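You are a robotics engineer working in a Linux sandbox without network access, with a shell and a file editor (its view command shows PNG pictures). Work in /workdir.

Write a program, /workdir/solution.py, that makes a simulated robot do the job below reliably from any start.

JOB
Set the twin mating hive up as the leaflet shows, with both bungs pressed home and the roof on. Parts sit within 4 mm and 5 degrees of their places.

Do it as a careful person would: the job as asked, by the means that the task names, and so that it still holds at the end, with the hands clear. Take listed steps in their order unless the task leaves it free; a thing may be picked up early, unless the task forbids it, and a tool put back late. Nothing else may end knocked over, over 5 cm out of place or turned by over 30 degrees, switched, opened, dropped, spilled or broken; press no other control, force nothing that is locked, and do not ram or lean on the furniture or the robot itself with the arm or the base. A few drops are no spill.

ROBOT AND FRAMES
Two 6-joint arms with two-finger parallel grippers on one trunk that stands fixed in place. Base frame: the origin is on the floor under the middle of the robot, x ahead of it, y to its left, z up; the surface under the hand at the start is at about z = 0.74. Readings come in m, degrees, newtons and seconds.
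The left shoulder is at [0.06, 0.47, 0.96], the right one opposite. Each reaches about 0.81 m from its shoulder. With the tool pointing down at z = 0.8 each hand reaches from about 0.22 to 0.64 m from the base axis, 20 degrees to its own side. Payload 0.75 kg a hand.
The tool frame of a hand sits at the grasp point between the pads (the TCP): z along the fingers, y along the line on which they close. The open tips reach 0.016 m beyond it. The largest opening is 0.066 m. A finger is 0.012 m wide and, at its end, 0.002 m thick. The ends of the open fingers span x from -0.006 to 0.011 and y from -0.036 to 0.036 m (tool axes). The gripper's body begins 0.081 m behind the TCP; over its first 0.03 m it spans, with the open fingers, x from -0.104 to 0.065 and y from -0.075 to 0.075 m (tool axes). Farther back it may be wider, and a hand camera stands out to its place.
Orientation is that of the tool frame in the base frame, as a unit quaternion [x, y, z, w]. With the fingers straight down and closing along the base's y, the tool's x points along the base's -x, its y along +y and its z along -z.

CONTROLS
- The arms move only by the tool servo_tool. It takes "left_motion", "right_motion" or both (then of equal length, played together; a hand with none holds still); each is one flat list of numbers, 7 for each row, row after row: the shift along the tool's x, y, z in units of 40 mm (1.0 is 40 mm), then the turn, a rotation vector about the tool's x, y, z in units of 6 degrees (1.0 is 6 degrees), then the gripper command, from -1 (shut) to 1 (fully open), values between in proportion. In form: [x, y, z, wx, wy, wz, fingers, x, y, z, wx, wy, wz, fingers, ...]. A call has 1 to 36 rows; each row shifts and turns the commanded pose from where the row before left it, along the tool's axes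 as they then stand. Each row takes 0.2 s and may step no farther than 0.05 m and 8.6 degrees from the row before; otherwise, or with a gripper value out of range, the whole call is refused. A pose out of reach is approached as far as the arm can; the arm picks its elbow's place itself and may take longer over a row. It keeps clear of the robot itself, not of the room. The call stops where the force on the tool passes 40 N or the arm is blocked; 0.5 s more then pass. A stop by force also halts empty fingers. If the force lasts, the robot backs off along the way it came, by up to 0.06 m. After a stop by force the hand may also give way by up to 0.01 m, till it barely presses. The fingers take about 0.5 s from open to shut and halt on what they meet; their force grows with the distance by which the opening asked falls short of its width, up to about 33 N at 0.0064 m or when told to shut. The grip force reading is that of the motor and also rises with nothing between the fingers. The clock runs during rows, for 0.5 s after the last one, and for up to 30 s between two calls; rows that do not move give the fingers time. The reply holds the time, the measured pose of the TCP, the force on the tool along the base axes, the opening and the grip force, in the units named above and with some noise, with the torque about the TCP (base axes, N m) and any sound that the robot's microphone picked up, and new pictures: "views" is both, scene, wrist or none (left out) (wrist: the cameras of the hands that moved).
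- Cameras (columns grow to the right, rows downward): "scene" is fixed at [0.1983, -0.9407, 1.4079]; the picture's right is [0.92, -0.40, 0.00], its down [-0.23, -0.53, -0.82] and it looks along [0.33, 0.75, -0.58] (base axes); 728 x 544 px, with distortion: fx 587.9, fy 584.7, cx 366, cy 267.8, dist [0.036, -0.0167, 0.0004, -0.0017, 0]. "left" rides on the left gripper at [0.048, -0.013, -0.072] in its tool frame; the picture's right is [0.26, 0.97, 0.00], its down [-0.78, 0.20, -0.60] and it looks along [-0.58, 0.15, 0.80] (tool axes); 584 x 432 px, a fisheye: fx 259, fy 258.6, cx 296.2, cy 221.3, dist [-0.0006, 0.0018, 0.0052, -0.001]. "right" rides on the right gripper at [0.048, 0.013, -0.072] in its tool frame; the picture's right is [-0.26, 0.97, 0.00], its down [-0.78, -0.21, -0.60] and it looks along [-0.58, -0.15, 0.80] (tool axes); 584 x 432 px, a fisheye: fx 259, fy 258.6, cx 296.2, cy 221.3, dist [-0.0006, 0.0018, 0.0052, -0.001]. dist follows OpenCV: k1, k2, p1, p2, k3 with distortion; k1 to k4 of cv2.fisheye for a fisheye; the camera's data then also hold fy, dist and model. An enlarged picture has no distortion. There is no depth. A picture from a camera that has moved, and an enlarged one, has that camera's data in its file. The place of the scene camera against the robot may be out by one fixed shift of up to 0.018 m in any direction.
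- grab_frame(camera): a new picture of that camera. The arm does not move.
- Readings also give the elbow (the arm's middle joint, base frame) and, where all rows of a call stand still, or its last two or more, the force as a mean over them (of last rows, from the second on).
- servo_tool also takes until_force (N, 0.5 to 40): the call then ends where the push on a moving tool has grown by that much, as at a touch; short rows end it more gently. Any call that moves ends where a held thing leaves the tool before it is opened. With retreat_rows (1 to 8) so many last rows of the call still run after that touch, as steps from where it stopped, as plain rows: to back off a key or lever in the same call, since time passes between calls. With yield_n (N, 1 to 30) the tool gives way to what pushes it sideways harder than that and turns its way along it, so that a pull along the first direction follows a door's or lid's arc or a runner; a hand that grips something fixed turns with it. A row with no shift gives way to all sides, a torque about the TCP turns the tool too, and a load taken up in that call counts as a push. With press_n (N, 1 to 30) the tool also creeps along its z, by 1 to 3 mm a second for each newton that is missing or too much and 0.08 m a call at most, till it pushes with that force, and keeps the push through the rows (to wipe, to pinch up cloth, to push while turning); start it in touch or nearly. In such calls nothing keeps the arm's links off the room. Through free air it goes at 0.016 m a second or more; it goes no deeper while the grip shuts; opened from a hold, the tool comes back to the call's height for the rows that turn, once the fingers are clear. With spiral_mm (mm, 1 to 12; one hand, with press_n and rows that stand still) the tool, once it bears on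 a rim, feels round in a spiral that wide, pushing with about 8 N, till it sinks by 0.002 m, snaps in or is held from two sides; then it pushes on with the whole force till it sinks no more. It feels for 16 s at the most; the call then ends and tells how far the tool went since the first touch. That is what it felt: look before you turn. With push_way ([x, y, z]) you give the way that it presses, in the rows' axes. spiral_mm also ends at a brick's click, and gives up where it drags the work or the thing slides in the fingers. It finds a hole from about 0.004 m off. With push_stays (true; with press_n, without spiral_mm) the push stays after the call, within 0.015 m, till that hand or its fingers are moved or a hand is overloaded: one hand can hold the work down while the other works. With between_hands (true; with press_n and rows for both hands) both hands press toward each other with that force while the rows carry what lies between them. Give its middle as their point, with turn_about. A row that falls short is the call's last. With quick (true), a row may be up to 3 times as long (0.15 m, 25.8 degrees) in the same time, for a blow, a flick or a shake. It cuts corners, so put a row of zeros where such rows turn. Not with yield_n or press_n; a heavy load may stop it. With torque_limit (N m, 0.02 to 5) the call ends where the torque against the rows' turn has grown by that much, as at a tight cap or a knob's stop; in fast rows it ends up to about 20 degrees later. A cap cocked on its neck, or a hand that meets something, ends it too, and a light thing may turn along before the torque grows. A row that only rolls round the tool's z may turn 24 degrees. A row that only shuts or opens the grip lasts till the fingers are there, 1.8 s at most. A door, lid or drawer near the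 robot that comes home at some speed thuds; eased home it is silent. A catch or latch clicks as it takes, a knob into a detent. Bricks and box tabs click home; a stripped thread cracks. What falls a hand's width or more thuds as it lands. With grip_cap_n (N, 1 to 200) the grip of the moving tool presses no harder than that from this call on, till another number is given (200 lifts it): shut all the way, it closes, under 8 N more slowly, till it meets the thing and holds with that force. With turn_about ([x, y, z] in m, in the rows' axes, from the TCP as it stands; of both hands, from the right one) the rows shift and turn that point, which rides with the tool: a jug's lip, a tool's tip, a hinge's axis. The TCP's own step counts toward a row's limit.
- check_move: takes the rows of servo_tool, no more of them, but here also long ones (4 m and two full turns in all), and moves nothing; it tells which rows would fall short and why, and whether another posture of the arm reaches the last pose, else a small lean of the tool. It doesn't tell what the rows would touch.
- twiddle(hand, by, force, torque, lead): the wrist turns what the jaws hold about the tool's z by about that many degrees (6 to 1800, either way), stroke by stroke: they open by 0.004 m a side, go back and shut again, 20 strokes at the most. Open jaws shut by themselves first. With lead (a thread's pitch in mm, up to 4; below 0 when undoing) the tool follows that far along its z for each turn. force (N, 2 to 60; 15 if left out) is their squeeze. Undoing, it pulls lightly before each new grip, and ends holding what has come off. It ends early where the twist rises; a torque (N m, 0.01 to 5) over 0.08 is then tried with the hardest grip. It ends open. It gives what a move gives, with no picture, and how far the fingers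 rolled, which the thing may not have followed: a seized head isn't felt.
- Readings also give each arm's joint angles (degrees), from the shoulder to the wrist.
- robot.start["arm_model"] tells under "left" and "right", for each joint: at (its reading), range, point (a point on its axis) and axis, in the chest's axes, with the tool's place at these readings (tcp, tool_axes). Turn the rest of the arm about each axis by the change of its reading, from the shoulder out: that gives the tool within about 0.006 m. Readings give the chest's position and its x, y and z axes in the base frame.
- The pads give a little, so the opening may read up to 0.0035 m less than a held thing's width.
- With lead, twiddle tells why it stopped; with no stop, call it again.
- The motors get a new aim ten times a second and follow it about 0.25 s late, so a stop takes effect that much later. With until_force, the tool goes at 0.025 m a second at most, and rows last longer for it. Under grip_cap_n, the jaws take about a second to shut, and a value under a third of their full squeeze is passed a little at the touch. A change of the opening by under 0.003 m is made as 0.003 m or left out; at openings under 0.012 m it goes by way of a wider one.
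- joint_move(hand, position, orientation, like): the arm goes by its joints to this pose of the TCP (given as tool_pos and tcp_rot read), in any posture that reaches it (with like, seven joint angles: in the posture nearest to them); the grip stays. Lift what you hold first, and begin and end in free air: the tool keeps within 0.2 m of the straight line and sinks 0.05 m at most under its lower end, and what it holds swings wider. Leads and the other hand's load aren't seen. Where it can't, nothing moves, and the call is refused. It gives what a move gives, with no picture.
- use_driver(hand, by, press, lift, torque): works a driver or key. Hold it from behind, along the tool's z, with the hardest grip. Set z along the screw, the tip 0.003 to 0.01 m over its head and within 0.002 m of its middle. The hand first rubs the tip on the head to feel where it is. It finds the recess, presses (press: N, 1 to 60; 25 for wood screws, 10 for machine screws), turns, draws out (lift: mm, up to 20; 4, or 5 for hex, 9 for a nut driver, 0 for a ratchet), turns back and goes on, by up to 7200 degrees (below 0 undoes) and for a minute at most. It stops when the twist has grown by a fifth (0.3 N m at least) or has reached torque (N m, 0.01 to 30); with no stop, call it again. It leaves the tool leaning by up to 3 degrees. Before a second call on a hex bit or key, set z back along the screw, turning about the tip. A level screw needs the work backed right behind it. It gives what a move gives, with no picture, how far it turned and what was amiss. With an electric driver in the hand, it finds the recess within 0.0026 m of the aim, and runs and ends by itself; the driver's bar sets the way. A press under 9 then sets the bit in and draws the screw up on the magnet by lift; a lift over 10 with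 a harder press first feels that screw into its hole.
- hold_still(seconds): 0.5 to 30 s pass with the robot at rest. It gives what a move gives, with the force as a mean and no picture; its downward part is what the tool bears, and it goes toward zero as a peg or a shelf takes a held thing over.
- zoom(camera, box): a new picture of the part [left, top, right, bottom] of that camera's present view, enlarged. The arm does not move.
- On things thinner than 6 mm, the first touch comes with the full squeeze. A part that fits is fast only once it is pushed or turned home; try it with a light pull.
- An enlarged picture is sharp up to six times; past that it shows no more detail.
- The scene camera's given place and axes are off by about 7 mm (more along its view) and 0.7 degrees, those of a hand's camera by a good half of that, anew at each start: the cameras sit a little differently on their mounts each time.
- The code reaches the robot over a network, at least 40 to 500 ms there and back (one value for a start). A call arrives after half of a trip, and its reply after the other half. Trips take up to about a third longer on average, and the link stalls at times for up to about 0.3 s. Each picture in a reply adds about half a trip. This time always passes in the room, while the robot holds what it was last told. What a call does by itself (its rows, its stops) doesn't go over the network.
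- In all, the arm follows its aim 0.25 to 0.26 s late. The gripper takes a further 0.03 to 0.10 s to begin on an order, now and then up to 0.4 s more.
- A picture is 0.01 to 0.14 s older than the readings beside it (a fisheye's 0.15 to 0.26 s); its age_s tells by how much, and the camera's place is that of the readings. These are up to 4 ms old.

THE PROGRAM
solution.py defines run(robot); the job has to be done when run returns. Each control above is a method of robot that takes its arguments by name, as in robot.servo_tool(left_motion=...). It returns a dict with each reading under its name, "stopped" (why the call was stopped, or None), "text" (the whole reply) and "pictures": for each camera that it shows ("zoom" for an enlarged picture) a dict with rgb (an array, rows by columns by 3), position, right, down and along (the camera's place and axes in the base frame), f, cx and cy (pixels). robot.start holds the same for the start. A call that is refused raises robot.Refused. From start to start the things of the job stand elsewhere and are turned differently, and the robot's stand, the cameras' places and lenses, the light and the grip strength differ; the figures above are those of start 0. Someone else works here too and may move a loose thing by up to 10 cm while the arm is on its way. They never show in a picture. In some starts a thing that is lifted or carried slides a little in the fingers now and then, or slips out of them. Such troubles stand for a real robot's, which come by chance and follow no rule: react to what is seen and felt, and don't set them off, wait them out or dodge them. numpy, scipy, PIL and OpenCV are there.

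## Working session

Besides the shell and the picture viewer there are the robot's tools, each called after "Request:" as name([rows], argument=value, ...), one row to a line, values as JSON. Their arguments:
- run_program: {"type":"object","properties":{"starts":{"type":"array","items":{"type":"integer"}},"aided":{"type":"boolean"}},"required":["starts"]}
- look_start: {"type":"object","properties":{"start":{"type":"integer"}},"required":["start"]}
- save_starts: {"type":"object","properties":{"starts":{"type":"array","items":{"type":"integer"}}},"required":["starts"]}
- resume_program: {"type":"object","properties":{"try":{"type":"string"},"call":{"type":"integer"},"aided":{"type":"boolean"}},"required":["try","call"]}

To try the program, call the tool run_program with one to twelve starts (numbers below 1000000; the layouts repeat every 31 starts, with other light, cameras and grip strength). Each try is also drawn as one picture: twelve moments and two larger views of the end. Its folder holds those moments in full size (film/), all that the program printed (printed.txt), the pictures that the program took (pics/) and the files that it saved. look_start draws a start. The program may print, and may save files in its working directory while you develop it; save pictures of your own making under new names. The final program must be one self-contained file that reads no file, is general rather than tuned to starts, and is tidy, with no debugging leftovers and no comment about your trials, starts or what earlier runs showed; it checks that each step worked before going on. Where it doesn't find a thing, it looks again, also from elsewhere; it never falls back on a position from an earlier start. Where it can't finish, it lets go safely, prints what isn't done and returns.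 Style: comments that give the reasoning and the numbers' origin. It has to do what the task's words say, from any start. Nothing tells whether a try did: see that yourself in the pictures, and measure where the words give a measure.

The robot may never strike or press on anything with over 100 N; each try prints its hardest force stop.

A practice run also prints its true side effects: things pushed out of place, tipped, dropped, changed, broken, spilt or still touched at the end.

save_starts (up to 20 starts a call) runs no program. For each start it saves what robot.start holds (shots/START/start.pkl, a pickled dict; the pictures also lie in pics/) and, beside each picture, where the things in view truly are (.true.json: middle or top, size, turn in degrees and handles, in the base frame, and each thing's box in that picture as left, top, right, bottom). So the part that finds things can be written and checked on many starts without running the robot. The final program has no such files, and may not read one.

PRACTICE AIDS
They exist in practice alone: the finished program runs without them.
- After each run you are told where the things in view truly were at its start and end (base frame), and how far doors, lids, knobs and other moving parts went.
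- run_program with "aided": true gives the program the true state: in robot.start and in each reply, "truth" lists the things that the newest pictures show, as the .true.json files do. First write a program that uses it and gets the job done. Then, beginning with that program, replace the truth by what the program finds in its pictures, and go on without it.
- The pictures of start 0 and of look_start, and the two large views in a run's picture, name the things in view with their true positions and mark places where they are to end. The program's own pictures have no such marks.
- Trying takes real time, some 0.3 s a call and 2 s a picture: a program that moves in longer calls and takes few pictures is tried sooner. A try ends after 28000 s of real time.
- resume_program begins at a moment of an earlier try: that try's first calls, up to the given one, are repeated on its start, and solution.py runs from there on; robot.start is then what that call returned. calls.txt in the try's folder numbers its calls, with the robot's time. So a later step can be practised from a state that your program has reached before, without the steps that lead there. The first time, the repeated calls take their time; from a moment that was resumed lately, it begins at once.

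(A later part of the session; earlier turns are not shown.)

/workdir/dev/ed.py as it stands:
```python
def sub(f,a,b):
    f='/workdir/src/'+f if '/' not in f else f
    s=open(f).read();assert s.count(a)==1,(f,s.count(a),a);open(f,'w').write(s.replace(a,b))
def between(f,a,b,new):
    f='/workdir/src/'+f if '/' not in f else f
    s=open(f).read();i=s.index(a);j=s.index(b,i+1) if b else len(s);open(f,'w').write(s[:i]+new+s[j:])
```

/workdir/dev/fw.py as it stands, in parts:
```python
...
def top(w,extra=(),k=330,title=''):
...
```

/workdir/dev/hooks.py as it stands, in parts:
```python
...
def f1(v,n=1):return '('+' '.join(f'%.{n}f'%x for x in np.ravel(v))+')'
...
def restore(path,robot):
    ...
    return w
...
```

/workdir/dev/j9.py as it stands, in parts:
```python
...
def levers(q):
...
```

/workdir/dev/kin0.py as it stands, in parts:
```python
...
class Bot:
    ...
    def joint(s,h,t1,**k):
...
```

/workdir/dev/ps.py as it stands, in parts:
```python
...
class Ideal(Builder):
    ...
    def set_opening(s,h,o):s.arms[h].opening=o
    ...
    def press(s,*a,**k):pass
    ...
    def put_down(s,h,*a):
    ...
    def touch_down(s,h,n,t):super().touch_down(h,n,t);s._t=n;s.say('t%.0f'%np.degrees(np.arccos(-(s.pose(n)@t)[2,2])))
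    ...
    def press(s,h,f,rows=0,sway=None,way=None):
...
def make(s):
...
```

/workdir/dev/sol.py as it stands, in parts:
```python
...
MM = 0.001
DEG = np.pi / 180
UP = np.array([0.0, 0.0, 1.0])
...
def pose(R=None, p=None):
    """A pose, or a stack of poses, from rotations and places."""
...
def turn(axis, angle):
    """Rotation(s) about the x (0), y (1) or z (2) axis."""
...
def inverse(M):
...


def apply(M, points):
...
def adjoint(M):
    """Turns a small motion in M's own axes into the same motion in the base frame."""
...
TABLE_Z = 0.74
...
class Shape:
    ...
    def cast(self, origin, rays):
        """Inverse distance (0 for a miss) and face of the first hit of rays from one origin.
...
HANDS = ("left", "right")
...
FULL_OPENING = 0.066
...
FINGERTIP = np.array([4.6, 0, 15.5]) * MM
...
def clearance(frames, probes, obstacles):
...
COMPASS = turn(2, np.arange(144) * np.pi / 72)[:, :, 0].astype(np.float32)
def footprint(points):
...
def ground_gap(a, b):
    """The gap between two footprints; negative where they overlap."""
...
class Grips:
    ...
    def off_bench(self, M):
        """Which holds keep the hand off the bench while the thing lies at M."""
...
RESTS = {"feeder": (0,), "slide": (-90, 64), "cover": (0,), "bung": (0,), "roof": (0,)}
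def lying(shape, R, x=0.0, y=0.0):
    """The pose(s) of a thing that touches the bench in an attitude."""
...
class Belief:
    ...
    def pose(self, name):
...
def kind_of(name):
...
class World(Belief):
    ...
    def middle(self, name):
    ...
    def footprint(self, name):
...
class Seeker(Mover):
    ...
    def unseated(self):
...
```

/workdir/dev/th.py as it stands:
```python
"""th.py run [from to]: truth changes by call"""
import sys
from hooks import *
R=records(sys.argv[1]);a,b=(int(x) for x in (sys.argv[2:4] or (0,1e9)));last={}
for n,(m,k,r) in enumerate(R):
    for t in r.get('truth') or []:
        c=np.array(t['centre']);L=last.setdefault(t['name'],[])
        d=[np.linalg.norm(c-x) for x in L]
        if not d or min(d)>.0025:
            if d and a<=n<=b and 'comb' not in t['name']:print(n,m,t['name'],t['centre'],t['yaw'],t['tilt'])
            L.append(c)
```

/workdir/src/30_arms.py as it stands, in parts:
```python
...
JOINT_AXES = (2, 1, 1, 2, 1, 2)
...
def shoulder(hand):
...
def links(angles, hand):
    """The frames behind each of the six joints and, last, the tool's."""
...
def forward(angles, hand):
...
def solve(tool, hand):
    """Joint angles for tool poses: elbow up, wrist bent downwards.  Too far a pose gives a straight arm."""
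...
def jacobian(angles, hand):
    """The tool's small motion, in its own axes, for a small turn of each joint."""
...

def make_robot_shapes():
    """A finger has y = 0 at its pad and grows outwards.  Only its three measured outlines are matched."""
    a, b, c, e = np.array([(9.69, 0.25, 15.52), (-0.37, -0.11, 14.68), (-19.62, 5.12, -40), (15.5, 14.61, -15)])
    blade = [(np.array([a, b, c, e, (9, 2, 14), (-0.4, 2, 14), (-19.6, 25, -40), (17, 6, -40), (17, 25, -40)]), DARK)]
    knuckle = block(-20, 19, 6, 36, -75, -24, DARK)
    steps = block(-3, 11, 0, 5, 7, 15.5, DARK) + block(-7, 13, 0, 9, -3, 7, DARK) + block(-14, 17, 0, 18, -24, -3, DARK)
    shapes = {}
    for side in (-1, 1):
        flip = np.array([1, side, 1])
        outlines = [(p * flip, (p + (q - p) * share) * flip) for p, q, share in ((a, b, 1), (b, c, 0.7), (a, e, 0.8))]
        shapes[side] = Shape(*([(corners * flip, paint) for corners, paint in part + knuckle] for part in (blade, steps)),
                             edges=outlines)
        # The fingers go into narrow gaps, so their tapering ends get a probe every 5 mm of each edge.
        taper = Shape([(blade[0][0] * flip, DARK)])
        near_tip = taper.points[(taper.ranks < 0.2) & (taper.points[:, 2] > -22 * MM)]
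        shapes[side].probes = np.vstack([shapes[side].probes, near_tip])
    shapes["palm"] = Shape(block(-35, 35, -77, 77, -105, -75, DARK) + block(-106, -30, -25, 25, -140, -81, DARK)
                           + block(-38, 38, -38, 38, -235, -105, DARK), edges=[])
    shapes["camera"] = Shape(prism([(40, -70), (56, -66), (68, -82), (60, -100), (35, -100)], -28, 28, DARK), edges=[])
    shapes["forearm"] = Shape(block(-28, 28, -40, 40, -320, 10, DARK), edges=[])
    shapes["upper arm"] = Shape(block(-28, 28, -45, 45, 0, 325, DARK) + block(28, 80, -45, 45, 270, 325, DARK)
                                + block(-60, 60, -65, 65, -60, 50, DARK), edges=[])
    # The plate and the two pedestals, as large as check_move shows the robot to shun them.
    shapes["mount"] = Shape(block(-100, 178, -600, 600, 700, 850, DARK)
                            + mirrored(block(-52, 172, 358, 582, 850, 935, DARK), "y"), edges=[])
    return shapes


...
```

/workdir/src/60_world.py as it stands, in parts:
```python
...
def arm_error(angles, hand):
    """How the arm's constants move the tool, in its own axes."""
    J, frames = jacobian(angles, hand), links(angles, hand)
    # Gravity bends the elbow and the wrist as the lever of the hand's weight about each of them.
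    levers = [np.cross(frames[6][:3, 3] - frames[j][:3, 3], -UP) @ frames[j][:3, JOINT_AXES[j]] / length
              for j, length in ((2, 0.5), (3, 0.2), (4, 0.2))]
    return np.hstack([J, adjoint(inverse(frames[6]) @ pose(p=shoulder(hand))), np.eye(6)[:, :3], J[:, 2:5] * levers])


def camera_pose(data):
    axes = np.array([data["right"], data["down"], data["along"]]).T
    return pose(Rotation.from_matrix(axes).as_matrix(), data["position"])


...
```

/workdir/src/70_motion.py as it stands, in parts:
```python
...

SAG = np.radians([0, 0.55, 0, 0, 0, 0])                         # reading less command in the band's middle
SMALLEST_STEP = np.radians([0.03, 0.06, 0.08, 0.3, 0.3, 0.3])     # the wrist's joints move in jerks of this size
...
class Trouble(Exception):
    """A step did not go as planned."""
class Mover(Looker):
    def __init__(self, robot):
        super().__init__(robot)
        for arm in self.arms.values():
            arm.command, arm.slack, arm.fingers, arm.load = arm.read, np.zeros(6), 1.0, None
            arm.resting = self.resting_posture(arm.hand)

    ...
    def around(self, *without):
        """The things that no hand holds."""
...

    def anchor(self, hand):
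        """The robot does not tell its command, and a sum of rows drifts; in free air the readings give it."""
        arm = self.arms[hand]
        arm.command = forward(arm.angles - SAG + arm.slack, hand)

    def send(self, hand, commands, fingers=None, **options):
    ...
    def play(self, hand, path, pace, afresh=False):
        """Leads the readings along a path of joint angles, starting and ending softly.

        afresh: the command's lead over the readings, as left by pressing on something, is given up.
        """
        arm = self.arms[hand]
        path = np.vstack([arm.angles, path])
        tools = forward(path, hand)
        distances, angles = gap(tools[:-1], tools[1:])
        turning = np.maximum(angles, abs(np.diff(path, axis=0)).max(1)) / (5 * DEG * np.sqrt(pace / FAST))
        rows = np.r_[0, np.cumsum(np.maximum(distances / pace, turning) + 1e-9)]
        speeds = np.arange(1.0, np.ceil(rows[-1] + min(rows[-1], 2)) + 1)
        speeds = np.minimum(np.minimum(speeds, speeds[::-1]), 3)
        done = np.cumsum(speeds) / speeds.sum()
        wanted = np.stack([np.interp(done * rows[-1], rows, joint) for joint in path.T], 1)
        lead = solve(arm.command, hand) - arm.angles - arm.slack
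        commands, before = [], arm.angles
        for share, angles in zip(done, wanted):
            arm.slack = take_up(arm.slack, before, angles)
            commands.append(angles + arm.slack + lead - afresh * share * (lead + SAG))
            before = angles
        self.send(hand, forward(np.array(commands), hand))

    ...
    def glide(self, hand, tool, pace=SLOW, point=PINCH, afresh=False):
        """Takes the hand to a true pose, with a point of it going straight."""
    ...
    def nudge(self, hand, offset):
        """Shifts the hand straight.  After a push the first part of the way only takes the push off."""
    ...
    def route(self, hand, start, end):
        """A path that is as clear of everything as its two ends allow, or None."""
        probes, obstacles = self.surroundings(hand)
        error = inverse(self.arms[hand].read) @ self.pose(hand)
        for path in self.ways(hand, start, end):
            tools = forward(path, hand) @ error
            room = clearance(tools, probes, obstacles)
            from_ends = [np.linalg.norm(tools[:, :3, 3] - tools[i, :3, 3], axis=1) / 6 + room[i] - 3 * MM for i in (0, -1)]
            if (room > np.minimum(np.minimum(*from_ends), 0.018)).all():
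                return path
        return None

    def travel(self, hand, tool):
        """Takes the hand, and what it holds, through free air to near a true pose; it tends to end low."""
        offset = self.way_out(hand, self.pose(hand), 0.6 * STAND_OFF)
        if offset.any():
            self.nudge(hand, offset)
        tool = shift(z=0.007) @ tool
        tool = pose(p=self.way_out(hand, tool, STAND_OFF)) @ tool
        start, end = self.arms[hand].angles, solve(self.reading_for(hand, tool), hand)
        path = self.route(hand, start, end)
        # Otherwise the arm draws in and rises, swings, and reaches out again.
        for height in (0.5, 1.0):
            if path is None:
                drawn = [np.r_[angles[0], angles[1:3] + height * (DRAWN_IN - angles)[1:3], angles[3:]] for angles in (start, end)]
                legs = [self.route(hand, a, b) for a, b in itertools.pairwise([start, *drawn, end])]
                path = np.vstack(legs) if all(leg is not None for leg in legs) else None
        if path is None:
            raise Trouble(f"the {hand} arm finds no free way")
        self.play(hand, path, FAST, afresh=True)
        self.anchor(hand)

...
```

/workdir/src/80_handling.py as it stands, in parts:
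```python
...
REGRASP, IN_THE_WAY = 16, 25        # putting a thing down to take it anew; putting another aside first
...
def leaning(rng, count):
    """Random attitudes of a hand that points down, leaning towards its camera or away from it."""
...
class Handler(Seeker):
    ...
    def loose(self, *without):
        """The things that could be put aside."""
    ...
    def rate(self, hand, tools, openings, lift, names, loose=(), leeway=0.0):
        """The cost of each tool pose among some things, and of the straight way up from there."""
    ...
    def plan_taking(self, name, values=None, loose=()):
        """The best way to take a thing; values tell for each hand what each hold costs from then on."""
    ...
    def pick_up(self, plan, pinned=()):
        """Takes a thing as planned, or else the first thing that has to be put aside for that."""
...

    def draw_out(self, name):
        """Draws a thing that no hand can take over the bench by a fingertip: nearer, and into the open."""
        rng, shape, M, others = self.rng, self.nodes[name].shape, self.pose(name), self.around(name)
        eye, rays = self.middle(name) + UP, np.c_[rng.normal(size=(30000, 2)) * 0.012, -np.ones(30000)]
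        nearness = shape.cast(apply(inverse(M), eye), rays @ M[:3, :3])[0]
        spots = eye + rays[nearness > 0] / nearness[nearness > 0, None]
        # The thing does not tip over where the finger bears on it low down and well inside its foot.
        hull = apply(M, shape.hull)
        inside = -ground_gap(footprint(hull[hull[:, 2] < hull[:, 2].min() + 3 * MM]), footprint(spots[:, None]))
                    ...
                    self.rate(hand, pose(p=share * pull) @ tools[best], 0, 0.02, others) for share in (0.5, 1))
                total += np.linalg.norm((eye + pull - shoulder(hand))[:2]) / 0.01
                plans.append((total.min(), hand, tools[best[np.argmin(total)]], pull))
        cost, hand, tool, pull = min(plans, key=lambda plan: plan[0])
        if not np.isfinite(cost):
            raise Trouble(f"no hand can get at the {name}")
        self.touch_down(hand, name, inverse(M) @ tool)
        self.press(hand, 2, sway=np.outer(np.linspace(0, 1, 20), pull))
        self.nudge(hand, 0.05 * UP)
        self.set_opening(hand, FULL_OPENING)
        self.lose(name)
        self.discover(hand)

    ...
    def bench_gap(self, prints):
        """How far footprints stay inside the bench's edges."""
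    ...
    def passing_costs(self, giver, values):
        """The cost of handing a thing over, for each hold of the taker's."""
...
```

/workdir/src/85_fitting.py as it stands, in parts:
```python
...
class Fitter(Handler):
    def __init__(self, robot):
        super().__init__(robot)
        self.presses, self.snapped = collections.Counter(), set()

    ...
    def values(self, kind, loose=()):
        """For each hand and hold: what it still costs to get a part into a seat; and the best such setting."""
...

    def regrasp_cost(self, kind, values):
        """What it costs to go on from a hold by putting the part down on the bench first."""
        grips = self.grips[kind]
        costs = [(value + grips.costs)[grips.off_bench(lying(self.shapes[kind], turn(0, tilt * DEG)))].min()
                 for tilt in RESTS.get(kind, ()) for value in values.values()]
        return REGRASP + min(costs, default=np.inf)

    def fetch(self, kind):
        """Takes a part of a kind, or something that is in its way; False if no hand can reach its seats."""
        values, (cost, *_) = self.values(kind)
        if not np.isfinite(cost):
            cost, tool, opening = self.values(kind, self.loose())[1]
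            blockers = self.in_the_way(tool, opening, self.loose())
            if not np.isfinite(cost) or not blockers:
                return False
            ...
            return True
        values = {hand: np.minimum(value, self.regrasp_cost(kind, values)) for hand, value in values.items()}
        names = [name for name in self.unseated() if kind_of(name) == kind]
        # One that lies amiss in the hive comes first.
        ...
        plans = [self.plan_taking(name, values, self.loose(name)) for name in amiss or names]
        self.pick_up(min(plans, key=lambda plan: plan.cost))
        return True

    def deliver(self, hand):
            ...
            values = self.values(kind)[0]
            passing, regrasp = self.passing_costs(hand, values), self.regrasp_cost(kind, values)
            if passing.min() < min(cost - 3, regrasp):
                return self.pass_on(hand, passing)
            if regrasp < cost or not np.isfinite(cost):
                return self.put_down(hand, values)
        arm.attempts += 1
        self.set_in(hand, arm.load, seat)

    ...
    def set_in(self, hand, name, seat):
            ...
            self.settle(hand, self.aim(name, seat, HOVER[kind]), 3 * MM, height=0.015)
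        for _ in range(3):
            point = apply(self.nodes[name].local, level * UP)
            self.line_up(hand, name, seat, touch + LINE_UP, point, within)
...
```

```bash
cd /workdir/dev && python - <<'EOF'
from ed import *
sub('30_arms.py','''def make_robot_shapes():''','''def levers(angles, hand):
    """The lever that the hand's weight has about each joint."""
    frames = links(angles, hand)
    return np.array([np.cross(frames[6][:3, 3] - M[:3, 3], -UP) @ M[:3, axis] for M, axis in zip(frames, JOINT_AXES)])


def make_robot_shapes():''')
between('60_world.py','''    J, frames = jacobian(angles, hand), links(angles, hand)''','''def camera_pose''','''    J, foot = jacobian(angles, hand), adjoint(inverse(forward(angles, hand)) @ pose(p=shoulder(hand)))
    # Gravity bends the elbow and the wrist by the share of their longest levers that it has.
    return np.hstack([J, foot, np.eye(6)[:, :3], J[:, 2:5] * levers(angles, hand)[2:5] / (0.5, 0.2, 0.2)])


''')
sub('70_motion.py','''SAG = np.radians([0, 0.55, 0, 0, 0, 0])                         # reading less command in the band's middle''',
'''SAG = np.radians([0, 2.1, 1, 2, 0.4, 0])                        # reading less command in the band's middle, per metre of lever''')
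sub('70_motion.py','''            arm.command, arm.slack, arm.fingers, arm.load = arm.read, np.zeros(6), 1.0, None
''','''            arm.slack, arm.fingers, arm.load = np.zeros(6), 1.0, None
            self.anchor(arm.hand)
''')
sub('70_motion.py','''    def anchor(self, hand):
        """The robot does not tell its command, and a sum of rows drifts; in free air the readings give it."""
        arm = self.arms[hand]
        arm.command = forward(arm.angles - SAG + arm.slack, hand)
''','''    def command_for(self, hand, angles):
        """The commanded angles at which the joints read these ones, in free air."""
        return angles + self.arms[hand].slack - SAG * levers(angles, hand)

    def anchor(self, hand):
        """The robot does not tell its command, and a sum of rows drifts; in free air the readings give it."""
        self.arms[hand].command = forward(self.command_for(hand, self.arms[hand].angles), hand)
''')
sub('70_motion.py','''        lead = solve(arm.command, hand) - arm.angles - arm.slack
''','''        lead = solve(arm.command, hand) - self.command_for(hand, arm.angles)
''')
sub('70_motion.py','''            commands.append(angles + arm.slack + lead - afresh * share * (lead + SAG))''','''            commands.append(self.command_for(hand, angles) + (1 - afresh * share) * lead)''')
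sub('70_motion.py','''"""Takes the hand, and what it holds, through free air to near a true pose; it tends to end low."""''','''"""Takes the hand, and what it holds, through free air to a little over a true pose."""''')
EOF
cd .. && dev/hl 025_start16; python dev/th.py 025_start16 0 820 | grep -i hive | awk 'NR%6==1' | cut -c1-100 | head -20
```

```text
025_start16 #32L:cover2 putdown #51L:cover1 putdown #74R:hive [#86 R arm row 4 (R): force on tool passed its limi] #91R:hive haul #121R:slide2 set [#148 slide 2 is not where it was] refitT set ~ OK. #178R:slide1 putdown #197R:slide1 putdown #218R:slide1 putdown #237R:slide1 putdown #257R:slide1 putdown #277R:slide1 putdown #297R:slide1 putdown #316R:slide1 putdown #336R:slide1 putdown #355R:slide1 putdown #375R:slide1 putdown #394R:slide1 putdown #414R:slide1 putdown #434R:slide1 putdown #454R:slide1 putdown #474R:slide1 putdown #495R:slide1 putdown #519L:slide1 pass #531R:slide1 set ~ ~ OK. #569L:cover1 set ~ OK. #599L:cover2 set OK. #627R:bung2 set OK. touch <snap> [#667 R hand does not come free] OK. #681R:bung1 [#685 bung 1 is not where it was] seek seek #704R:bung1 [#707 R arm row 18 (R): force on tool passed its li] #712R:roof putdown #732R:bung1 set ~ OK. touch <snap> [#777 R hand does not come free] OK. #787R:roof set OK. END real 2407 cpu 223 MEM 404.176
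77 servo_tool twin mating hive [0.619, -0.071, 0.797] 8.0 0
102 servo_tool twin mating hive [0.609, -0.042, 0.797] -2.0 0
111 servo_tool twin mating hive [0.513, -0.076, 0.797] 0.0 0
689 servo_tool mating hive roof [0.578, -0.323, 0.799] 19.0 10
725 servo_tool mating hive roof [0.489, -0.493, 0.79] -10.0 1
805 servo_tool mating hive roof [0.502, -0.085, 0.897] 172.0 0
```

```bash
cd /workdir && sed -i 's/if not(key in(.stopped.,.text.,.t.,.truth.,.pictures.) or/if not(key in("stopped","text","t","truth","pictures") or key.startswith(("stops so","stopped in")) or/' dev/hooks.py && sed -i 's/\^   front/^   front\\|stops so far/' dev/lg; grep -v "stops so far" runs/025_start16/log.txt | awk '/TOUCH right bung 2/{f=1} f' | grep -v "^   find\|^   track #6[0-9][0-9] scene\|^   track #7[0-9][0-9] scene" | cut -c1-150 | head -95
```

```text
 TOUCH right bung 2 tilt2(0.0 0.0 19.0)
  travel #659 right miss(0.7 0.5 9.3) 0.2 q(46 41 54 -1 84 -149) F(-6 -7 -1) w0.0
   track #660 right bung 2 True s0.90/1.60 n107 d (0.3 -0.2 -0.0) (0.1 -0.1 0.3)
    glide #661 miss(0.5 0.2 1.0) 0.3 F(0 0 2)
    glide #662 miss(-0.4 -0.3 0.8) 0.3 F(-1 -1 5)
    press(2,) swayFalse
      #663 moved(0.1 -0.0 -0.0) F(-2 -2 4)
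    press(np.float64(28.03285134766158),) swayFalse
  NOTE #664 heard: snap
      #664 moved(-0.3 -0.7 -1.7) F(2 1 33)
   nudge right (7 5 23)
    glide #665 miss(-7.5 -5.1 -23.6) 2.9 F(-9 -8 21)
    glide #666 miss(-4.1 -1.1 -16.7) 2.0 F(-2 -3 -2)
    glide #667 miss(-1.0 -1.7 -10.3) 1.1 F(2 3 -2)
TROUBLE #667 the right hand does not come free
    glide #670 miss(-0.8 -0.0 -3.0) 0.1 F(2 2 -2)
    glide #671 miss(0.1 -0.3 -0.4) 0.0 F(1 1 -2)
CHECKPOINT 671 step  real 2004 cpu 196
  (before check off(0.1 -0.0 0.5)(-0.0 -0.4 -0.0) sd(0.2
   track #672 right hive True s0.96/2.41 n47 d (0.5 0.4 0.0) (0.1 -0.1 -0.0)
   track #672 right cover 1 True s0.92/1.66 n334 d (0.2 -0.4 0.3) (-0.0 0.1 0.0)
   vote #672 right bung 2 -1 s0.75/0.82 n76 s0.86/1.34 n71 s0.85/1.35 n73
   vote #673 scene bung 2 1 s0.93/2.11 n127 s0.90/2.04 n115 s0.90/2.06 n107
  travel #676 right miss(0.6 6.5 -14.4) 2.5 q(-126 16 91 1 61 -2) F(-3 -3 -0) w9.9
  travel #677 left miss(0.7 3.3 -7.3) 1.5 q(-31 57 50 -78 65 -114) F(-3 2 2) w20.1
CLOSEUP #678 bung 2 left
   track #679 left hive True s0.84/1.46 n129 s0.84/1.48 n129 d (-0.1 1.4 -0.1) (0.0 0.1 -0.2)
   track #679 left cover 1 True s0.97/1.63 n434 d (-0.1 -0.1 -0.2) (0.0 0.0 0.0)
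   vote #679 left bung 2 1 s0.99/1.95 n89 s0.99/1.98 n89 s0.99/1.98 n89
   track #679 left bung 2 True s0.98/1.83 n91 d (-0.0 -0.0 0.0) (0.4 -0.0 -0.3)
 CHECK #679 bung 2 off(0.1 -0.0 -0.0)(-0.3 0.1 -0.0) sd(0.2 0.3 0.2)(0.3 0.3 0.6) TRUE (4 -0 1)t0
CHECKPOINT 679 step  real 2030 cpu 197
  travel #681 left miss(-4.6 -2.4 3.4) 1.6 q(48 -21 110 -7 61 5) F(2 2 2) w66.0
REACH #681 right bung 1 pinch(0 0 13) w35 tilt22 err(2 3 0) tilt0/0
  travel #684 right miss(17.9 -39.7 12.9) 3.9 q(11 45 68 21 52 -62) F(-2 -8 19) w50.2
   track #685 right roof True s0.02/-2.22 n174 s0.22/-1.17 n148 s0.75/0.12 n124 d (-29.1 18.7 -0.0) (-0.0 0.0 10.7)
   track #685 right hive True s0.81/1.66 n103 s0.64/0.71 n160 d (-0.1 -0.8 -1.4) (-0.2 0.0 -0.0)
   track #685 right bung 1 False s0.00/-2.26 n99 s0.00/-2.24 n94 s0.50/-0.23 n18 d (0.0 0.0 0.0) (0.0 0.0 0.0)
 LOSE #685 bung 1 err(11 -29 0) tilt0/0
TROUBLE #685 the bung 1 is not where it was
    glide #688 miss(-1.4 5.3 -1.7) 0.8 F(18 -0 -1)
    glide #689 miss(-0.9 8.4 -10.1) 1.6 F(18 -0 1)
CHECKPOINT 689 step  real 2062 cpu 199
SEEK ['bung 1']
  travel #691 right miss(6.0 3.0 26.7) 2.7 q(-124 12 89 -2 64 -2) F(-3 -3 -0) w60.4
  travel #694 right miss(-5.9 -0.1 -17.8) 2.4 q(19 46 50 29 56 122) F(-7 -3 0) w60.4
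   track #696 right roof False s0.06/-2.03 n422 s0.24/-1.36 n413 s0.24/-1.34 n406 d (0.0 0.0 0.0) (0.0 0.0 0.0)
   track #696 right hive True s0.87/1.58 n336 d (-0.2 -0.3 0.2) (0.0 0.1 0.1)
   track #696 right rack True s0.52/-0.31 n139 s0.68/0.50 n256 d (7.9 2.2 0.1) (0.0 -0.1 -1.1)
   track #696 right frame 1 True s0.88/1.68 n196 d (-4.1 -11.2 2.8) (-5.3 -1.2 0.5)
   track #696 right feeder 1 True s0.96/2.06 n275 d (-0.3 -0.5 -0.7) (-0.1 0.1 -0.2)
   track #696 right slide stand True s0.53/-0.29 n87 s0.63/-0.12 n107 s0.61/-0.14 n108 d (-1.6 0.6 -0.7) (-0.1 0.1 -0.4)
 enter bung 1 (604.0 -207.8 740.0)(42.0 0.0 0.0) err(2 3 1) tilt0/0
CHECKPOINT 698 step  real 2091 cpu 203
 LOSE #699 roof err(37 -73 -0) yaw5 tilt0/0
CHECKPOINT 699 step  real 2093 cpu 204
SEEK ['roof']
  travel #701 right miss(4.7 0.7 -14.4) 2.5 q(-125 16 91 1 61 -2) F(-3 -4 0) w66.0
 enter roof (583.1 -336.5 740.0)(12.7 -0.1 0.0) err(3 4 -1) yaw-0 tilt0/0
CHECKPOINT 703 step  real 2110 cpu 206
REACH #704 right bung 1 pinch(0 0 14) w35 tilt30 err(2 3 1) tilt0/0
  NOTE #707 stopped in row 18 (right hand): the force on the tool passed its limit at 40 N (the readings are from after the stop); the commanded pose 
  STOP #707 stopped in row 18 (right hand): the force on the tool passed its limit at 40 N (the readings are from after the stop); the commanded pose 
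TROUBLE #707 the right arm stopped: stopped in row 18 (right hand): the force on the tool passed its limit at 40 N (the readings are from after the st
    glide #710 miss(3.1 -1.3 12.7) 1.1 F(2 -0 -3)
    glide #711 miss(9.8 -26.1 18.7) 3.0 F(6 0 -1)
CHECKPOINT 711 step  real 2132 cpu 207
REACH #712 right roof pinch(0 0 57) w20 tilt0 err(3 3 -1) yaw1 tilt0/0
  travel #714 right miss(-1.1 -0.9 6.4) 0.2 q(15 45 57 0 78 0) F(6 1 -2) w45.9
   track #715 right hive True s0.61/0.58 n229 s0.60/0.62 n231 d (-0.3 1.4 0.0) (0.0 0.0 0.0)
   track #715 right bung 1 True s0.75/1.14 n51 s0.87/1.40 n52 d (-0.7 1.2 -0.4) (-0.0 0.0 -4.7)
   track #715 right roof True s1.00/2.82 n450 d (-1.9 -1.5 0.8) (-0.0 0.2 -0.0)
    glide #716 miss(0.6 0.3 1.0) 0.1 F(2 0 2)
   track #717 right roof True s0.80/1.73 n450 s0.80/1.74 n450 d (0.1 0.2 0.0) (-0.0 0.0 0.0)
    glide #718 miss(0.0 0.5 1.1) 0.2 F(-1 -1 1)
 GRIP #719 roof q(15 49 60 0 71 0) F(3 -0 7) w19.5
   nudge right (0 0 60)
    glide #720 miss(-2.3 -0.8 -8.9) 1.2 F(2 1 -7)
    glide #721 miss(0.2 0.6 0.6) 0.2 F(6 1 -6)
   track #722 right roof True s0.87/1.94 n450 d (0.8 0.2 -0.1) (0.1 -0.5 0.1)
CHECKPOINT 722 step  real 2156 cpu 209
PUTDOWN right roof
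  travel #723 right miss(1.8 2.1 9.4) 0.9 q(-3 24 96 1 60 4) F(6 0 -6) w19.5
   track #724 right roof True s0.90/1.87 n450 d (0.0 -0.0 -0.0) (-0.0 -0.0 -0.0)
    glide #725 miss(0.7 -0.1 3.3) 1.0 F(-1 -0 -2)
    glide #726 miss(0.1 -0.1 -1.1) 0.4 F(-5 1 -3)
    press(2,) swayFalse
      #727 moved(0.3 0.0 -0.9) F(-4 0 2) off(45.5 -404.7 -99.9)(-0.1 0.4 -2.0) sd
 LETGO #727 q(-3 29 98 0 54 5) F(-4 0 2) w19.5
    glide #729 miss(0.3 0.4 0.3) 0.2 F(1 -0 -3)
    glide #730 miss(0.3 -0.1 -0.4) 0.1 F(0 0 -3)
   track #731 right roof True s0.97/2.54 n450 d (0.0 0.1 0.1) (-0.0 0.1 -0.1)
CHECKPOINT 731 step  real 2178 cpu 211
REACH #732 right bung 1 pinch(0 0 14) w35 tilt37 err(2 2 0) tilt0/0
  travel #734 right miss(-1.1 -0.7 7.2) 0.7 q(13 42 83 48 42 90) F(-4 -1 2) w49.5
```

```bash
cd /workdir && python dev/th.py 025_start16 676 712 | cut -c1-100;  grep -v "stops so far" runs/025_start16/log.txt | awk '/SET right slide 2/{f=1} f' | grep -v "^   find\|glide" | cut -c1-150 | head -32
```

```text
684 servo_tool mating hive roof [0.586, -0.329, 0.775] 17.0 0
684 servo_tool cork bung [0.607, -0.217, 0.749] 93.0 0
687 servo_tool mating hive roof [0.584, -0.323, 0.775] 19.0 0
687 servo_tool cork bung [0.604, -0.211, 0.749] 90.0 0
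688 servo_tool mating hive roof [0.582, -0.323, 0.787] 19.0 5
689 servo_tool mating hive roof [0.578, -0.323, 0.799] 19.0 10
690 servo_tool mating hive roof [0.58, -0.34, 0.775] 13.0 0
707 servo_tool queen guard slide [0.549, -0.177, 0.777] -8.0 2
707 servo_tool mating hive roof [0.582, -0.317, 0.775] 14.0 0
707 servo_tool cork bung [0.601, -0.209, 0.75] 90.0 0
SET right slide 2 (60 -72 10) t=0
  travel #133 right miss(-8.2 -12.3 9.4) 0.5 q(20 36 80 31 54 99) F(-6 -1 -0) w10.9
   track #134 right hive True s0.75/1.13 n450 s0.75/1.13 n450 d (1.2 0.4 0.7) (0.0 -0.2 -0.1)
   track #134 right slide 2 True s0.84/1.43 n205 s0.92/1.95 n207 d (-0.7 3.2 0.1) (3.4 0.8 -0.1)
  watch #134 slide 2 off(-7.8 -16.7 48.9)(8.1 1.4 0.0) sd(0.7 TRUE (-7 -18 49)t5
   track #137 right hive True s0.83/1.69 n450 s0.82/1.69 n450 d (0.0 -0.3 0.3) (0.0 -0.1 -0.1)
   track #137 right slide 2 True s0.84/1.68 n129 s0.85/1.69 n129 d (0.0 -0.0 -0.0) (0.0 -0.0 0.0)
   track #138 scene hive True s0.85/1.34 n450 s0.85/1.39 n450 d (-0.3 -0.2 0.4) (-0.1 0.0 -0.0)
   track #138 scene slide 2 True s0.49/0.05 n256 s0.52/0.28 n240 s0.51/0.28 n248 d (0.8 -0.2 -0.2) (-0.0 -0.7 -0.0)
  watch #138 slide 2 off(0.8 -4.0 39.8)(5.0 -0.6 0.1) sd(0.4  TRUE (1 -5 41)t3
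   track #141 right hive True s0.81/1.56 n450 s0.80/1.55 n450 d (-0.1 0.2 0.0) (0.0 -0.1 0.0)
   track #141 right slide 2 True s0.86/1.75 n130 d (-0.1 -0.0 0.0) (-0.0 0.2 -0.0)
  watch #141 slide 2 off(-0.0 -4.5 40.0)(4.9 0.2 0.1) sd(0.4  TRUE (0 -6 41)t3
   track #148 right hive True s0.87/1.85 n450 d (0.6 0.0 -0.6) (-0.1 0.0 0.1)
   track #148 right slide 2 False s0.39/-0.75 n90 s0.51/-0.43 n163 s0.21/-1.35 n33 d (0.0 0.0 0.0) (0.0 0.0 0.0)
TROUBLE #148 the slide 2 is not where it was
   track #150 right slide 2 False s0.39/-0.75 n90 s0.59/-0.08 n119 d (0.0 0.0 0.0) (0.0 0.0 0.0)
 REFIT True
   nudge right (0 0 120)
CHECKPOINT 152 step  real 554 cpu 88
SET right slide 2 (60 -72 10) t=391
  travel #153 right miss(-7.0 -10.2 17.3) 0.6 q(22 37 75 23 59 104) F(1 1 2) w10.9
   track #154 right hive True s0.86/1.81 n450 d (-0.4 -1.1 0.3) (-0.0 0.2 -0.4)
   track #154 right slide 2 True s0.92/2.51 n293 d (0.2 -0.7 -0.3) (-0.8 -0.4 0.8)
  watch #154 slide 2 off(-4.5 -14.5 57.9)(4.5 -1.1 1.4) sd(0. TRUE (-3 -15 58)t3
   track #157 right hive True s0.84/1.73 n450 s0.83/1.75 n450 d (0.0 -0.2 -0.1) (0.0 -0.0 -0.1)
   track #157 right slide 2 True s0.93/2.48 n293 d (-0.2 0.0 0.2) (-0.1 0.2 0.6)
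   track #158 scene hive True s0.80/1.08 n450 s0.85/1.37 n450 d (-0.6 -1.0 0.1) (-0.0 -0.0 -0.6)
   track #158 scene slide 2 None s0.42/-0.15 n274 s0.41/-0.09 n273 s0.44/0.01 n270 d (0.0 0.0 0.0) (0.0 0.0 0.0)
  watch #158 slide 2 off(2.1 -2.7 38.8)(4.9 0.2 1.1) sd(0.7 0 TRUE (2 -4 39)t3
   track #161 right hive True s0.83/1.64 n450 s0.83/1.63 n450 d (0.5 0.9 -0.1) (0.0 -0.1 0.4)
   track #161 right slide 2 True s0.92/2.46 n294 d (-0.2 0.0 0.1) (-0.0 0.3 0.2)
```

```bash
cd /workdir/dev && python - <<'EOF'
from ed import *
sub('70_motion.py','''        for _ in range(3):
            self.glide(hand, goal, afresh=True)''','''        for _ in range(5):
            self.glide(hand, goal, afresh=True)''')
between('70_motion.py','''            room = clearance(tools, probes, obstacles)
            from_ends''','''                return path
        return None''','''            start_off, end_off = (np.linalg.norm(tools[:, :3, 3] - tools[i, :3, 3], axis=1) for i in (0, -1))
            # Under way, the hand may be a centimetre lower than it is told.
            sinking = np.minimum(np.minimum(start_off, end_off) / 12, 0.01)
            room = np.minimum(*(clearance(pose(p=np.outer(share * sinking, -UP)) @ tools, probes, obstacles) for share in (0, 1)))
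            if (room > np.minimum(np.minimum(start_off / 6 + room[0], end_off / 6 + room[-1]) - 3 * MM, 0.018)).all():
''')
between('80_handling.py','''    def draw_out(self, name):''','''        self.nudge(hand, 0.05 * UP)
        self.set_opening(hand, FULL_OPENING)''','''    def strokes(self, name, count=6000):
        """Strokes of a fingertip that draw a thing along: where they begin, which of the compass's ways they go, and their costs.

        The finger either rakes the thing from behind or bears on its top.
        """
        rng, shape, M = self.rng, self.nodes[name].shape, self.pose(name)
        ways, eye = 6 * rng.integers(len(COMPASS) // 6, size=count), self.middle(name) + UP
        rays = rng.normal(size=(count, 3)) * [2 * MM, 2 * MM, 0] - rng.uniform(0, shape.radius + 0.025, (count, 1)) * COMPASS[ways] - UP
        nearness, faces = shape.cast(apply(inverse(M), eye), rays @ M[:3, :3])
        spots = eye + rays / np.where(nearness > 0, nearness, 1 / (eye[2] - TABLE_Z))[:, None]
        # Borne on from above, the thing stays upright while the finger's push, with friction, points well inside its foot.
        hull = apply(M, shape.hull)
        foot = footprint(hull[hull[:, 2] < hull[:, 2].min() + 3 * MM])
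        aims = np.stack([spots, spots + (spots[:, 2:] - hull[:, 2].min()) * COMPASS[ways]], 1)
        tipping = np.maximum(0.01 + ground_gap(foot, footprint(aims[:, :, None])).max(1), 0) / MM
        on_top = np.where(shape.normals[faces] @ M[2, :3] > 0.8, tipping + rng.uniform(0, 6), np.inf)
        return spots, ways, np.where(nearness > 0, on_top, 0)

    def draw_out(self, name):
        """Draws a thing that no hand can take over the bench by a fingertip: nearer, and into the open."""
        (spots, ways, costs), others, pulls = self.strokes(name), self.around(name), 0.08 * COMPASS
        tools = leaning(self.rng, len(spots)) @ pose(p=-FINGERTIP)
        tools[:, :3, 3] += spots + 4 * MM * UP
        swept = np.maximum(self.footprint(name) + pulls @ COMPASS.T, self.footprint(name))
        rooms = np.min([self.bench_gap(swept)] + [ground_gap(swept, self.footprint(other)) for other in others], axis=0)
        plans = []
        for hand in HANDS:
            ends = np.linalg.norm((self.middle(name) + pulls - shoulder(hand))[:, :2], axis=1)
            worth = np.maximum(0.02 - rooms, 0) / 0.005 + ends / 0.01 + self.rng.uniform(0, 1, len(pulls))
            cost = costs + worth[ways] + self.rate(hand, tools, 0, 0.02, self.around())
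            best = np.argsort(cost)[:200]
            cost = cost[best] + sum(self.rate(hand, pose(p=share * pulls[ways[best]]) @ tools[best], 0, 0.02, others) for share in (0.5, 1))
            plans.append((cost.min(), hand, best[np.argmin(cost)]))
        cost, hand, stroke = min(plans)
        if not np.isfinite(cost):
            raise Trouble(f"no hand can get at the {name}")
        self.touch_down(hand, name, inverse(self.pose(name)) @ tools[stroke])
        self.press(hand, 2, sway=np.outer(np.linspace(0, 1, 20), pulls[ways[stroke]]))
''')
between('85_fitting.py','''    def regrasp_cost(self, kind, values):''','''    def fetch(self, kind):''','''    def regrasp_costs(self, name, tools, values):
        """What it costs to go on from some holds by putting a part down on the bench first."""
        grips, costs = self.grips[kind_of(name)], np.full(len(tools), np.inf)
        for tilt in RESTS.get(kind_of(name), ()):
            M = lying(self.nodes[name].shape, turn(0, tilt * DEG))
            onward = min((value + grips.costs)[grips.off_bench(M)].min() for value in values.values())
            costs = np.minimum(costs, onward + np.maximum(-clearance(M @ tools, grips.probes, []), 0) / (3 * MM))
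        # The bench may have no spot that helps, so this way is trusted less each time.
        return costs + REGRASP + 6 * self.regrasps[name]

''')
between('85_fitting.py','''        values = {hand: np.minimum(value, self.regrasp_cost(kind, values)) for hand, value in values.items()}
''','''        self.pick_up(min(plans, key=lambda plan: plan.cost))
        return True''','''        names, plans = [name for name in self.unseated() if kind_of(name) == kind], []
        # One that lies amiss in the hive comes first.
        amiss = [name for name in names if ground_gap(self.footprint(name), self.footprint("hive")) < -0.01]
        for name in amiss or names:
            regrasps = self.regrasp_costs(name, self.grips[kind].tools, values)
            plans.append(self.plan_taking(name, {hand: np.minimum(values[hand], regrasps) for hand in HANDS}, self.loose(name)))
''')
sub('85_fitting.py','''            passing, regrasp = self.passing_costs(hand, values), self.regrasp_cost(kind, values)
''','''            passing, (regrasp,) = self.passing_costs(hand, values), self.regrasp_costs(arm.load, held[None], values)
''')
sub('85_fitting.py','''                return self.put_down(hand, values)
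''','''                self.regrasps[arm.load] += 1
                return self.put_down(hand, values)
''')
sub('85_fitting.py','''        self.presses, self.snapped = collections.Counter(), set()''','''        self.regrasps, self.presses, self.snapped = collections.Counter(), collections.Counter(), set()''')
EOF
cd .. && python build.py && cat dev/ps.py
```

```text
"""planning simulator: ideal execution on a fake world.  ps.py starts... (env J=jitter seed)"""
from fw import *
from ov import sheet
class Ideal(Builder):
    def say(s,*a):s.story.append(' '.join(map(str,a)))
    def seek(s,*a):raise Trouble('seek')
    def review(s,*a):pass
    def look(s,cam,names,*a):return dict.fromkeys(names,True)
    def recover(s):s.say('!!');s.bad+=1
    def set_opening(s,h,o):s.arms[h].opening=o
    def jump(s,h,tool):
        a=s.arms[h];a.read=a.command=tool;a.angles=solve(tool,h);s.nodes[h].local=tool
        assert (a.angles>LOWEST-8*DEG).all() and (a.angles<HIGHEST+8*DEG).all(),('range',np.degrees(a.angles))
    def play(s,h,path,*a,**k):s.jump(h,forward(path[-1],h))
    def press(s,*a,**k):pass
    def grip(s,h,name,g):
        G=s.grips[kind_of(name)];s.nodes[name].parent=h;s.nodes[name].local=inverse(G.tools[g]);s.arms[h].load=name;s.arms[h].attempts=0;s.arms[h].width=s.arms[h].opening=G.widths[g]
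    def take(s,p):s.say(f'{p.hand[0].upper()}:{p.name.replace(" ","")}[{p.cost:.0f}{"s" if not np.allclose(p.tool,s.grips[kind_of(p.name)].tools[p.grip]) else ""}]');super().take(p)
    def pass_on(s,*a):s.say('pass');super().pass_on(*a)
    def put_down(s,h,*a):
        n=s.arms[h].load;super().put_down(h,*a);s.nodes[n].local=lying(s.nodes[n].shape,s.pose(n)[:3,:3],*s.pose(n)[:2,3]);s.say('down'+f1(s.pose(n)[:2,3],2))
    def touch_down(s,h,n,t):super().touch_down(h,n,t);s._t=n;s.say('t%.0f'%np.degrees(np.arccos(-(s.pose(n)@t)[2,2])))
    def audit(s,k):pass
    def check_seat(s,n):s.unchecked.remove(n)
    def note_snap(s,n):s.snapped.add(n)
    def press(s,h,f,rows=0,sway=None,way=None):
        if sway is not None:s.nodes[s._t].local=pose(p=sway[-1])@s.nodes[s._t].local;s.say('DRAW',s._t,f1(sway[-1],2))
    def lose(s,n):pass
    def discover(s,c):pass
    def haul(s,h,path):
        super().haul(h,path);s.say(f'DRAG{h[0]}{len(path)}'+f1(s.pose('hive')[:2,3],2)+'%.0f'%np.degrees(yaw_of(s.pose('hive'))))
    def set_in(s,h,n,seat):
        s.rest(OTHER_HAND[h]);s.travel(h,s.aim(n,seat,HOVER[kind_of(n)]+.005));s.glide(h,s.aim(n,seat,DROP[kind_of(n)]));s.say('set%.0f/%.0f'%(np.degrees(s.arms[h].angles[2]),np.degrees(np.arccos(-s.pose(h)[2,2]))));s.nodes[n].local=inverse(s.pose(h))@s.seat_pose(seat);s.let_go(h,seat.base);s.seated[n]=seat
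    def step(s):
        try:
            was=s.sited;r=super().step()
            if s.sited and not was:s.pic=top(s,k=350)
            return r
        except Trouble as e:
            s.say('TROUBLE',e)
            if s.bad>2:raise StopIteration
            raise
def make(s):
    w=fake_world(s,Ideal);w.story=[];w.bad=0;w.mishaps=(Trouble,);w.missing={};w.robot.Refused=Trouble;w.pic=None
    for h in HANDS:w.jump(h,forward(w.arms[h].resting,h))
    return w
if __name__=='__main__':
    ims=[]
    for s in map(int,sys.argv[1:]):
        t=time.time();w=make(s);a=top(w,k=350,title=str(s))
        try:r=w.work()
        except StopIteration:r='FAILED'
        print(s,r,'%.0fs'%(time.time()-t),' '.join(w.story),flush=True)
        ims+=[a]+([w.pic] if w.pic is not None else [])
    sheet(ims,os.environ.get('O','/workdir/v/a.png'),1000)
```

```bash
cd /workdir/dev && cat > d3.py <<'EOF'
import os;os.environ['OMP_NUM_THREADS']='1'
from sol import *
from hooks import *
import sol
class Stop(Exception):pass
for cp in (82,130,334):
  w=restore(f'/workdir/runs/025_start2/cp/{cp}.pkl',None)
  w.regrasps=collections.Counter()
  def td(h,n,t):
    T=w.pose(n)@t;print(cp,h,'tilt%.0f'%np.degrees(np.arccos(-T[2,2])),'tip in part',f1(apply(t,FINGERTIP)*1000,0),'rel middle',f1((apply(T,FINGERTIP)-w.middle(n))*1000,0),end=' ')
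  def pr(h,f,sway):print('pull',f1(sway[-1]*1000,0),'%.1fs'%(time.time()-t0));raise Stop
  w.touch_down=td;w.press=pr
  for i in range(4):
    t0=time.time()
    try:w.draw_out('slide 2')
    except Stop:pass
    except Trouble as e:print(e)
EOF
python d3.py; (python ps.py 12 5 > /tmp/p1.txt 2>&1 &  O=/tmp/b.png python ps.py 16 2 > /tmp/p2.txt 2>&1; wait); cat /tmp/p1.txt /tmp/p2.txt
```

```text
82 right tilt23 tip in part (-38 -6 15) rel middle (38 -13 -1) pull (-77 21 0) 3.1s
82 right tilt21 tip in part (-40 -7 16) rel middle (40 -12 -1) pull (-77 21 0) 3.1s
82 right tilt25 tip in part (-49 -13 29) rel middle (49 2 -1) pull (-80 0 0) 2.9s
82 right tilt23 tip in part (-53 -11 25) rel middle (53 -1 -1) pull (-80 0 0) 2.7s
130 right tilt24 tip in part (-27 -66 15) rel middle (61 -3 -8) pull (-80 0 0) 3.9s
130 right tilt8 tip in part (-12 -43 20) rel middle (34 -2 -8) pull (-80 0 0) 4.0s
130 right tilt10 tip in part (-11 -41 33) rel middle (29 10 -8) pull (-77 -21 0) 4.3s
130 right tilt19 tip in part (-22 -58 34) rel middle (49 15 -8) pull (-77 -21 0) 4.3s
334 right tilt28 tip in part (-1 -37 -7) rel middle (38 13 -14) pull (-77 -21 0) 2.2s
334 right tilt36 tip in part (-23 2 25) rel middle (3 2 27) pull (-77 -21 0) 2.0s
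334 right tilt14 tip in part (7 -27 28) rel middle (2 8 -14) pull (-69 -40 0) 2.1s
334 right tilt35 tip in part (-12 -52 -17) rel middle (52 30 -14) pull (-69 -40 0) 2.1s
12 None 55s L:divider[7] set41/60 L:feeder1[4] set56/23 L:feeder2[14] pass set93/30 L:frame4[3] set53/38 L:frame3[10] set46/38 L:frame1[12] pass set74/15 L:frame2[13] pass set71/23 R:slide1[2] set81/8 R:slide2[15] pass set70/30 R:cover2[2] set53/30 R:cover1[2] set65/30 R:bung1[1] set63/15 t6 R:bung2[2] set47/30 t20 R:roof[1] set62/38
5 FAILED 59s L:cover1[5] down(0.68 0.49) R:cover2[5] down(0.73 -0.36) DRAGl8(0.44 0.01)-120 L:divider[1] set79/30 L:feeder2[4] set68/15 L:feeder1[4] set56/23 L:frame4[2] set59/23 L:frame3[2] set86/30 L:frame2[4] set75/30 L:frame1[4] set59/15 R:slide1[11] pass set97/38 t61 DRAW slide 2 (-0.04 0.07 0.00) TROUBLE no hand can get at the slide 2 !! TROUBLE no hand can get at the slide 2 !! TROUBLE no hand can get at the slide 2 !! TROUBLE no hand can get at the slide 2
16 None 91s L:cover1[3] down(0.36 0.18) L:cover2[5] down(0.38 0.44) DRAGr12(0.44 -0.03)-7 L:divider[1] set69/45 L:feeder2[3] set69/15 L:feeder1[23] down(0.59 0.43) L:feeder1[13] pass set59/23 L:frame3[2] set67/23 L:frame4[5] set64/30 L:frame2[5] set54/30 L:frame1[8] set49/38 R:slide1[1] set77/15 R:slide2[18] pass pass set107/22 L:cover2[2] set85/30 L:cover1[2] set47/30 R:bung1[1] set69/7 t1 R:bung2[2] set50/15 t14 R:roof[1] set52/15
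2 None 104s L:feeder2[1] down(0.38 0.35) L:cover1[7] down(0.73 0.40) R:cover2[7] down(0.34 -0.55) DRAGr17(0.40 0.03)-95 L:divider[1] set80/30 L:feeder1[3] set92/15 L:feeder2[6] set55/30 L:frame2[2] set90/23 L:frame3[2] set61/30 L:frame1[4] set68/8 L:frame4[4] set73/30 R:slide1[10] pass set76/30 t28 DRAW slide 2 (-0.08 0.00 0.00) R:slide2[10] pass set102/15 R:cover2[2] set65/38 L:cover1[5] set89/30 R:bung2[1] set67/7 t2 R:bung1[2] set51/30 t1 R:roof[1] set62/23
```

```bash
cd /workdir/dev && cat > d4.py <<'EOF'
from ps import *
for s in range(20):
    w=make(s);o=[]
    for n in w.things:
        if kind_of(n) in RESTS:
            d=min(np.linalg.norm((w.middle(n)-shoulder(h))[:2]) for h in HANDS)
            if d>.58 and kind_of(n) in('slide','bung') or d>.64:o.append(f'{n} {d:.3f}'+f1(w.middle(n),2)+(' t%.0f'%np.degrees(np.arccos(w.pose(n)[2,2])) if 'slide' in n else ''))
    print(s,o,flush=True)
EOF
python d4.py; O=/workdir/v/a.png python ps.py 5 | cut -c1-30
```

```text
0 ['feeder 1 0.646(0.53 0.02 0.78)', 'bung 2 0.611(0.64 -0.28 0.75)']
1 []
2 ['slide 2 0.605(0.66 -0.37 0.74) t64']
3 ['bung 2 0.724(0.72 -0.17 0.75)']
4 ['bung 2 0.632(0.59 -0.12 0.75)']
5 ['slide 2 0.736(0.71 -0.12 0.74) t64']
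6 ['bung 1 0.589(0.59 -0.21 0.75)']
7 ['slide 2 0.698(0.71 -0.21 0.74) t64', 'bung 1 0.592(0.61 -0.24 0.75)', 'bung 2 0.632(0.68 -0.37 0.75)']
8 ['slide 2 0.670(0.63 -0.12 0.74) t64', 'bung 2 0.696(0.71 -0.23 0.75)']
9 ['bung 2 0.699(0.69 -0.17 0.75)']
10 ['bung 1 0.712(0.70 0.16 0.75)', 'bung 2 0.610(0.58 -0.16 0.75)']
11 []
12 ['bung 2 0.592(0.61 -0.25 0.75)']
13 ['bung 1 0.642(0.65 -0.21 0.75)', 'bung 2 0.589(0.58 -0.20 0.75)']
14 ['bung 2 0.620(0.60 -0.17 0.75)']
15 []
16 ['bung 2 0.598(0.62 -0.25 0.75)']
17 ['bung 1 0.628(0.62 -0.18 0.75)']
18 ['slide 1 0.644(0.58 -0.09 0.74) t64', 'bung 1 0.624(0.60 -0.15 0.75)', 'bung 2 0.652(0.51 -0.00 0.75)']
19 ['bung 2 0.608(0.66 -0.39 0.75)']
5 FAILED 55s L:cover1[5] down(
```

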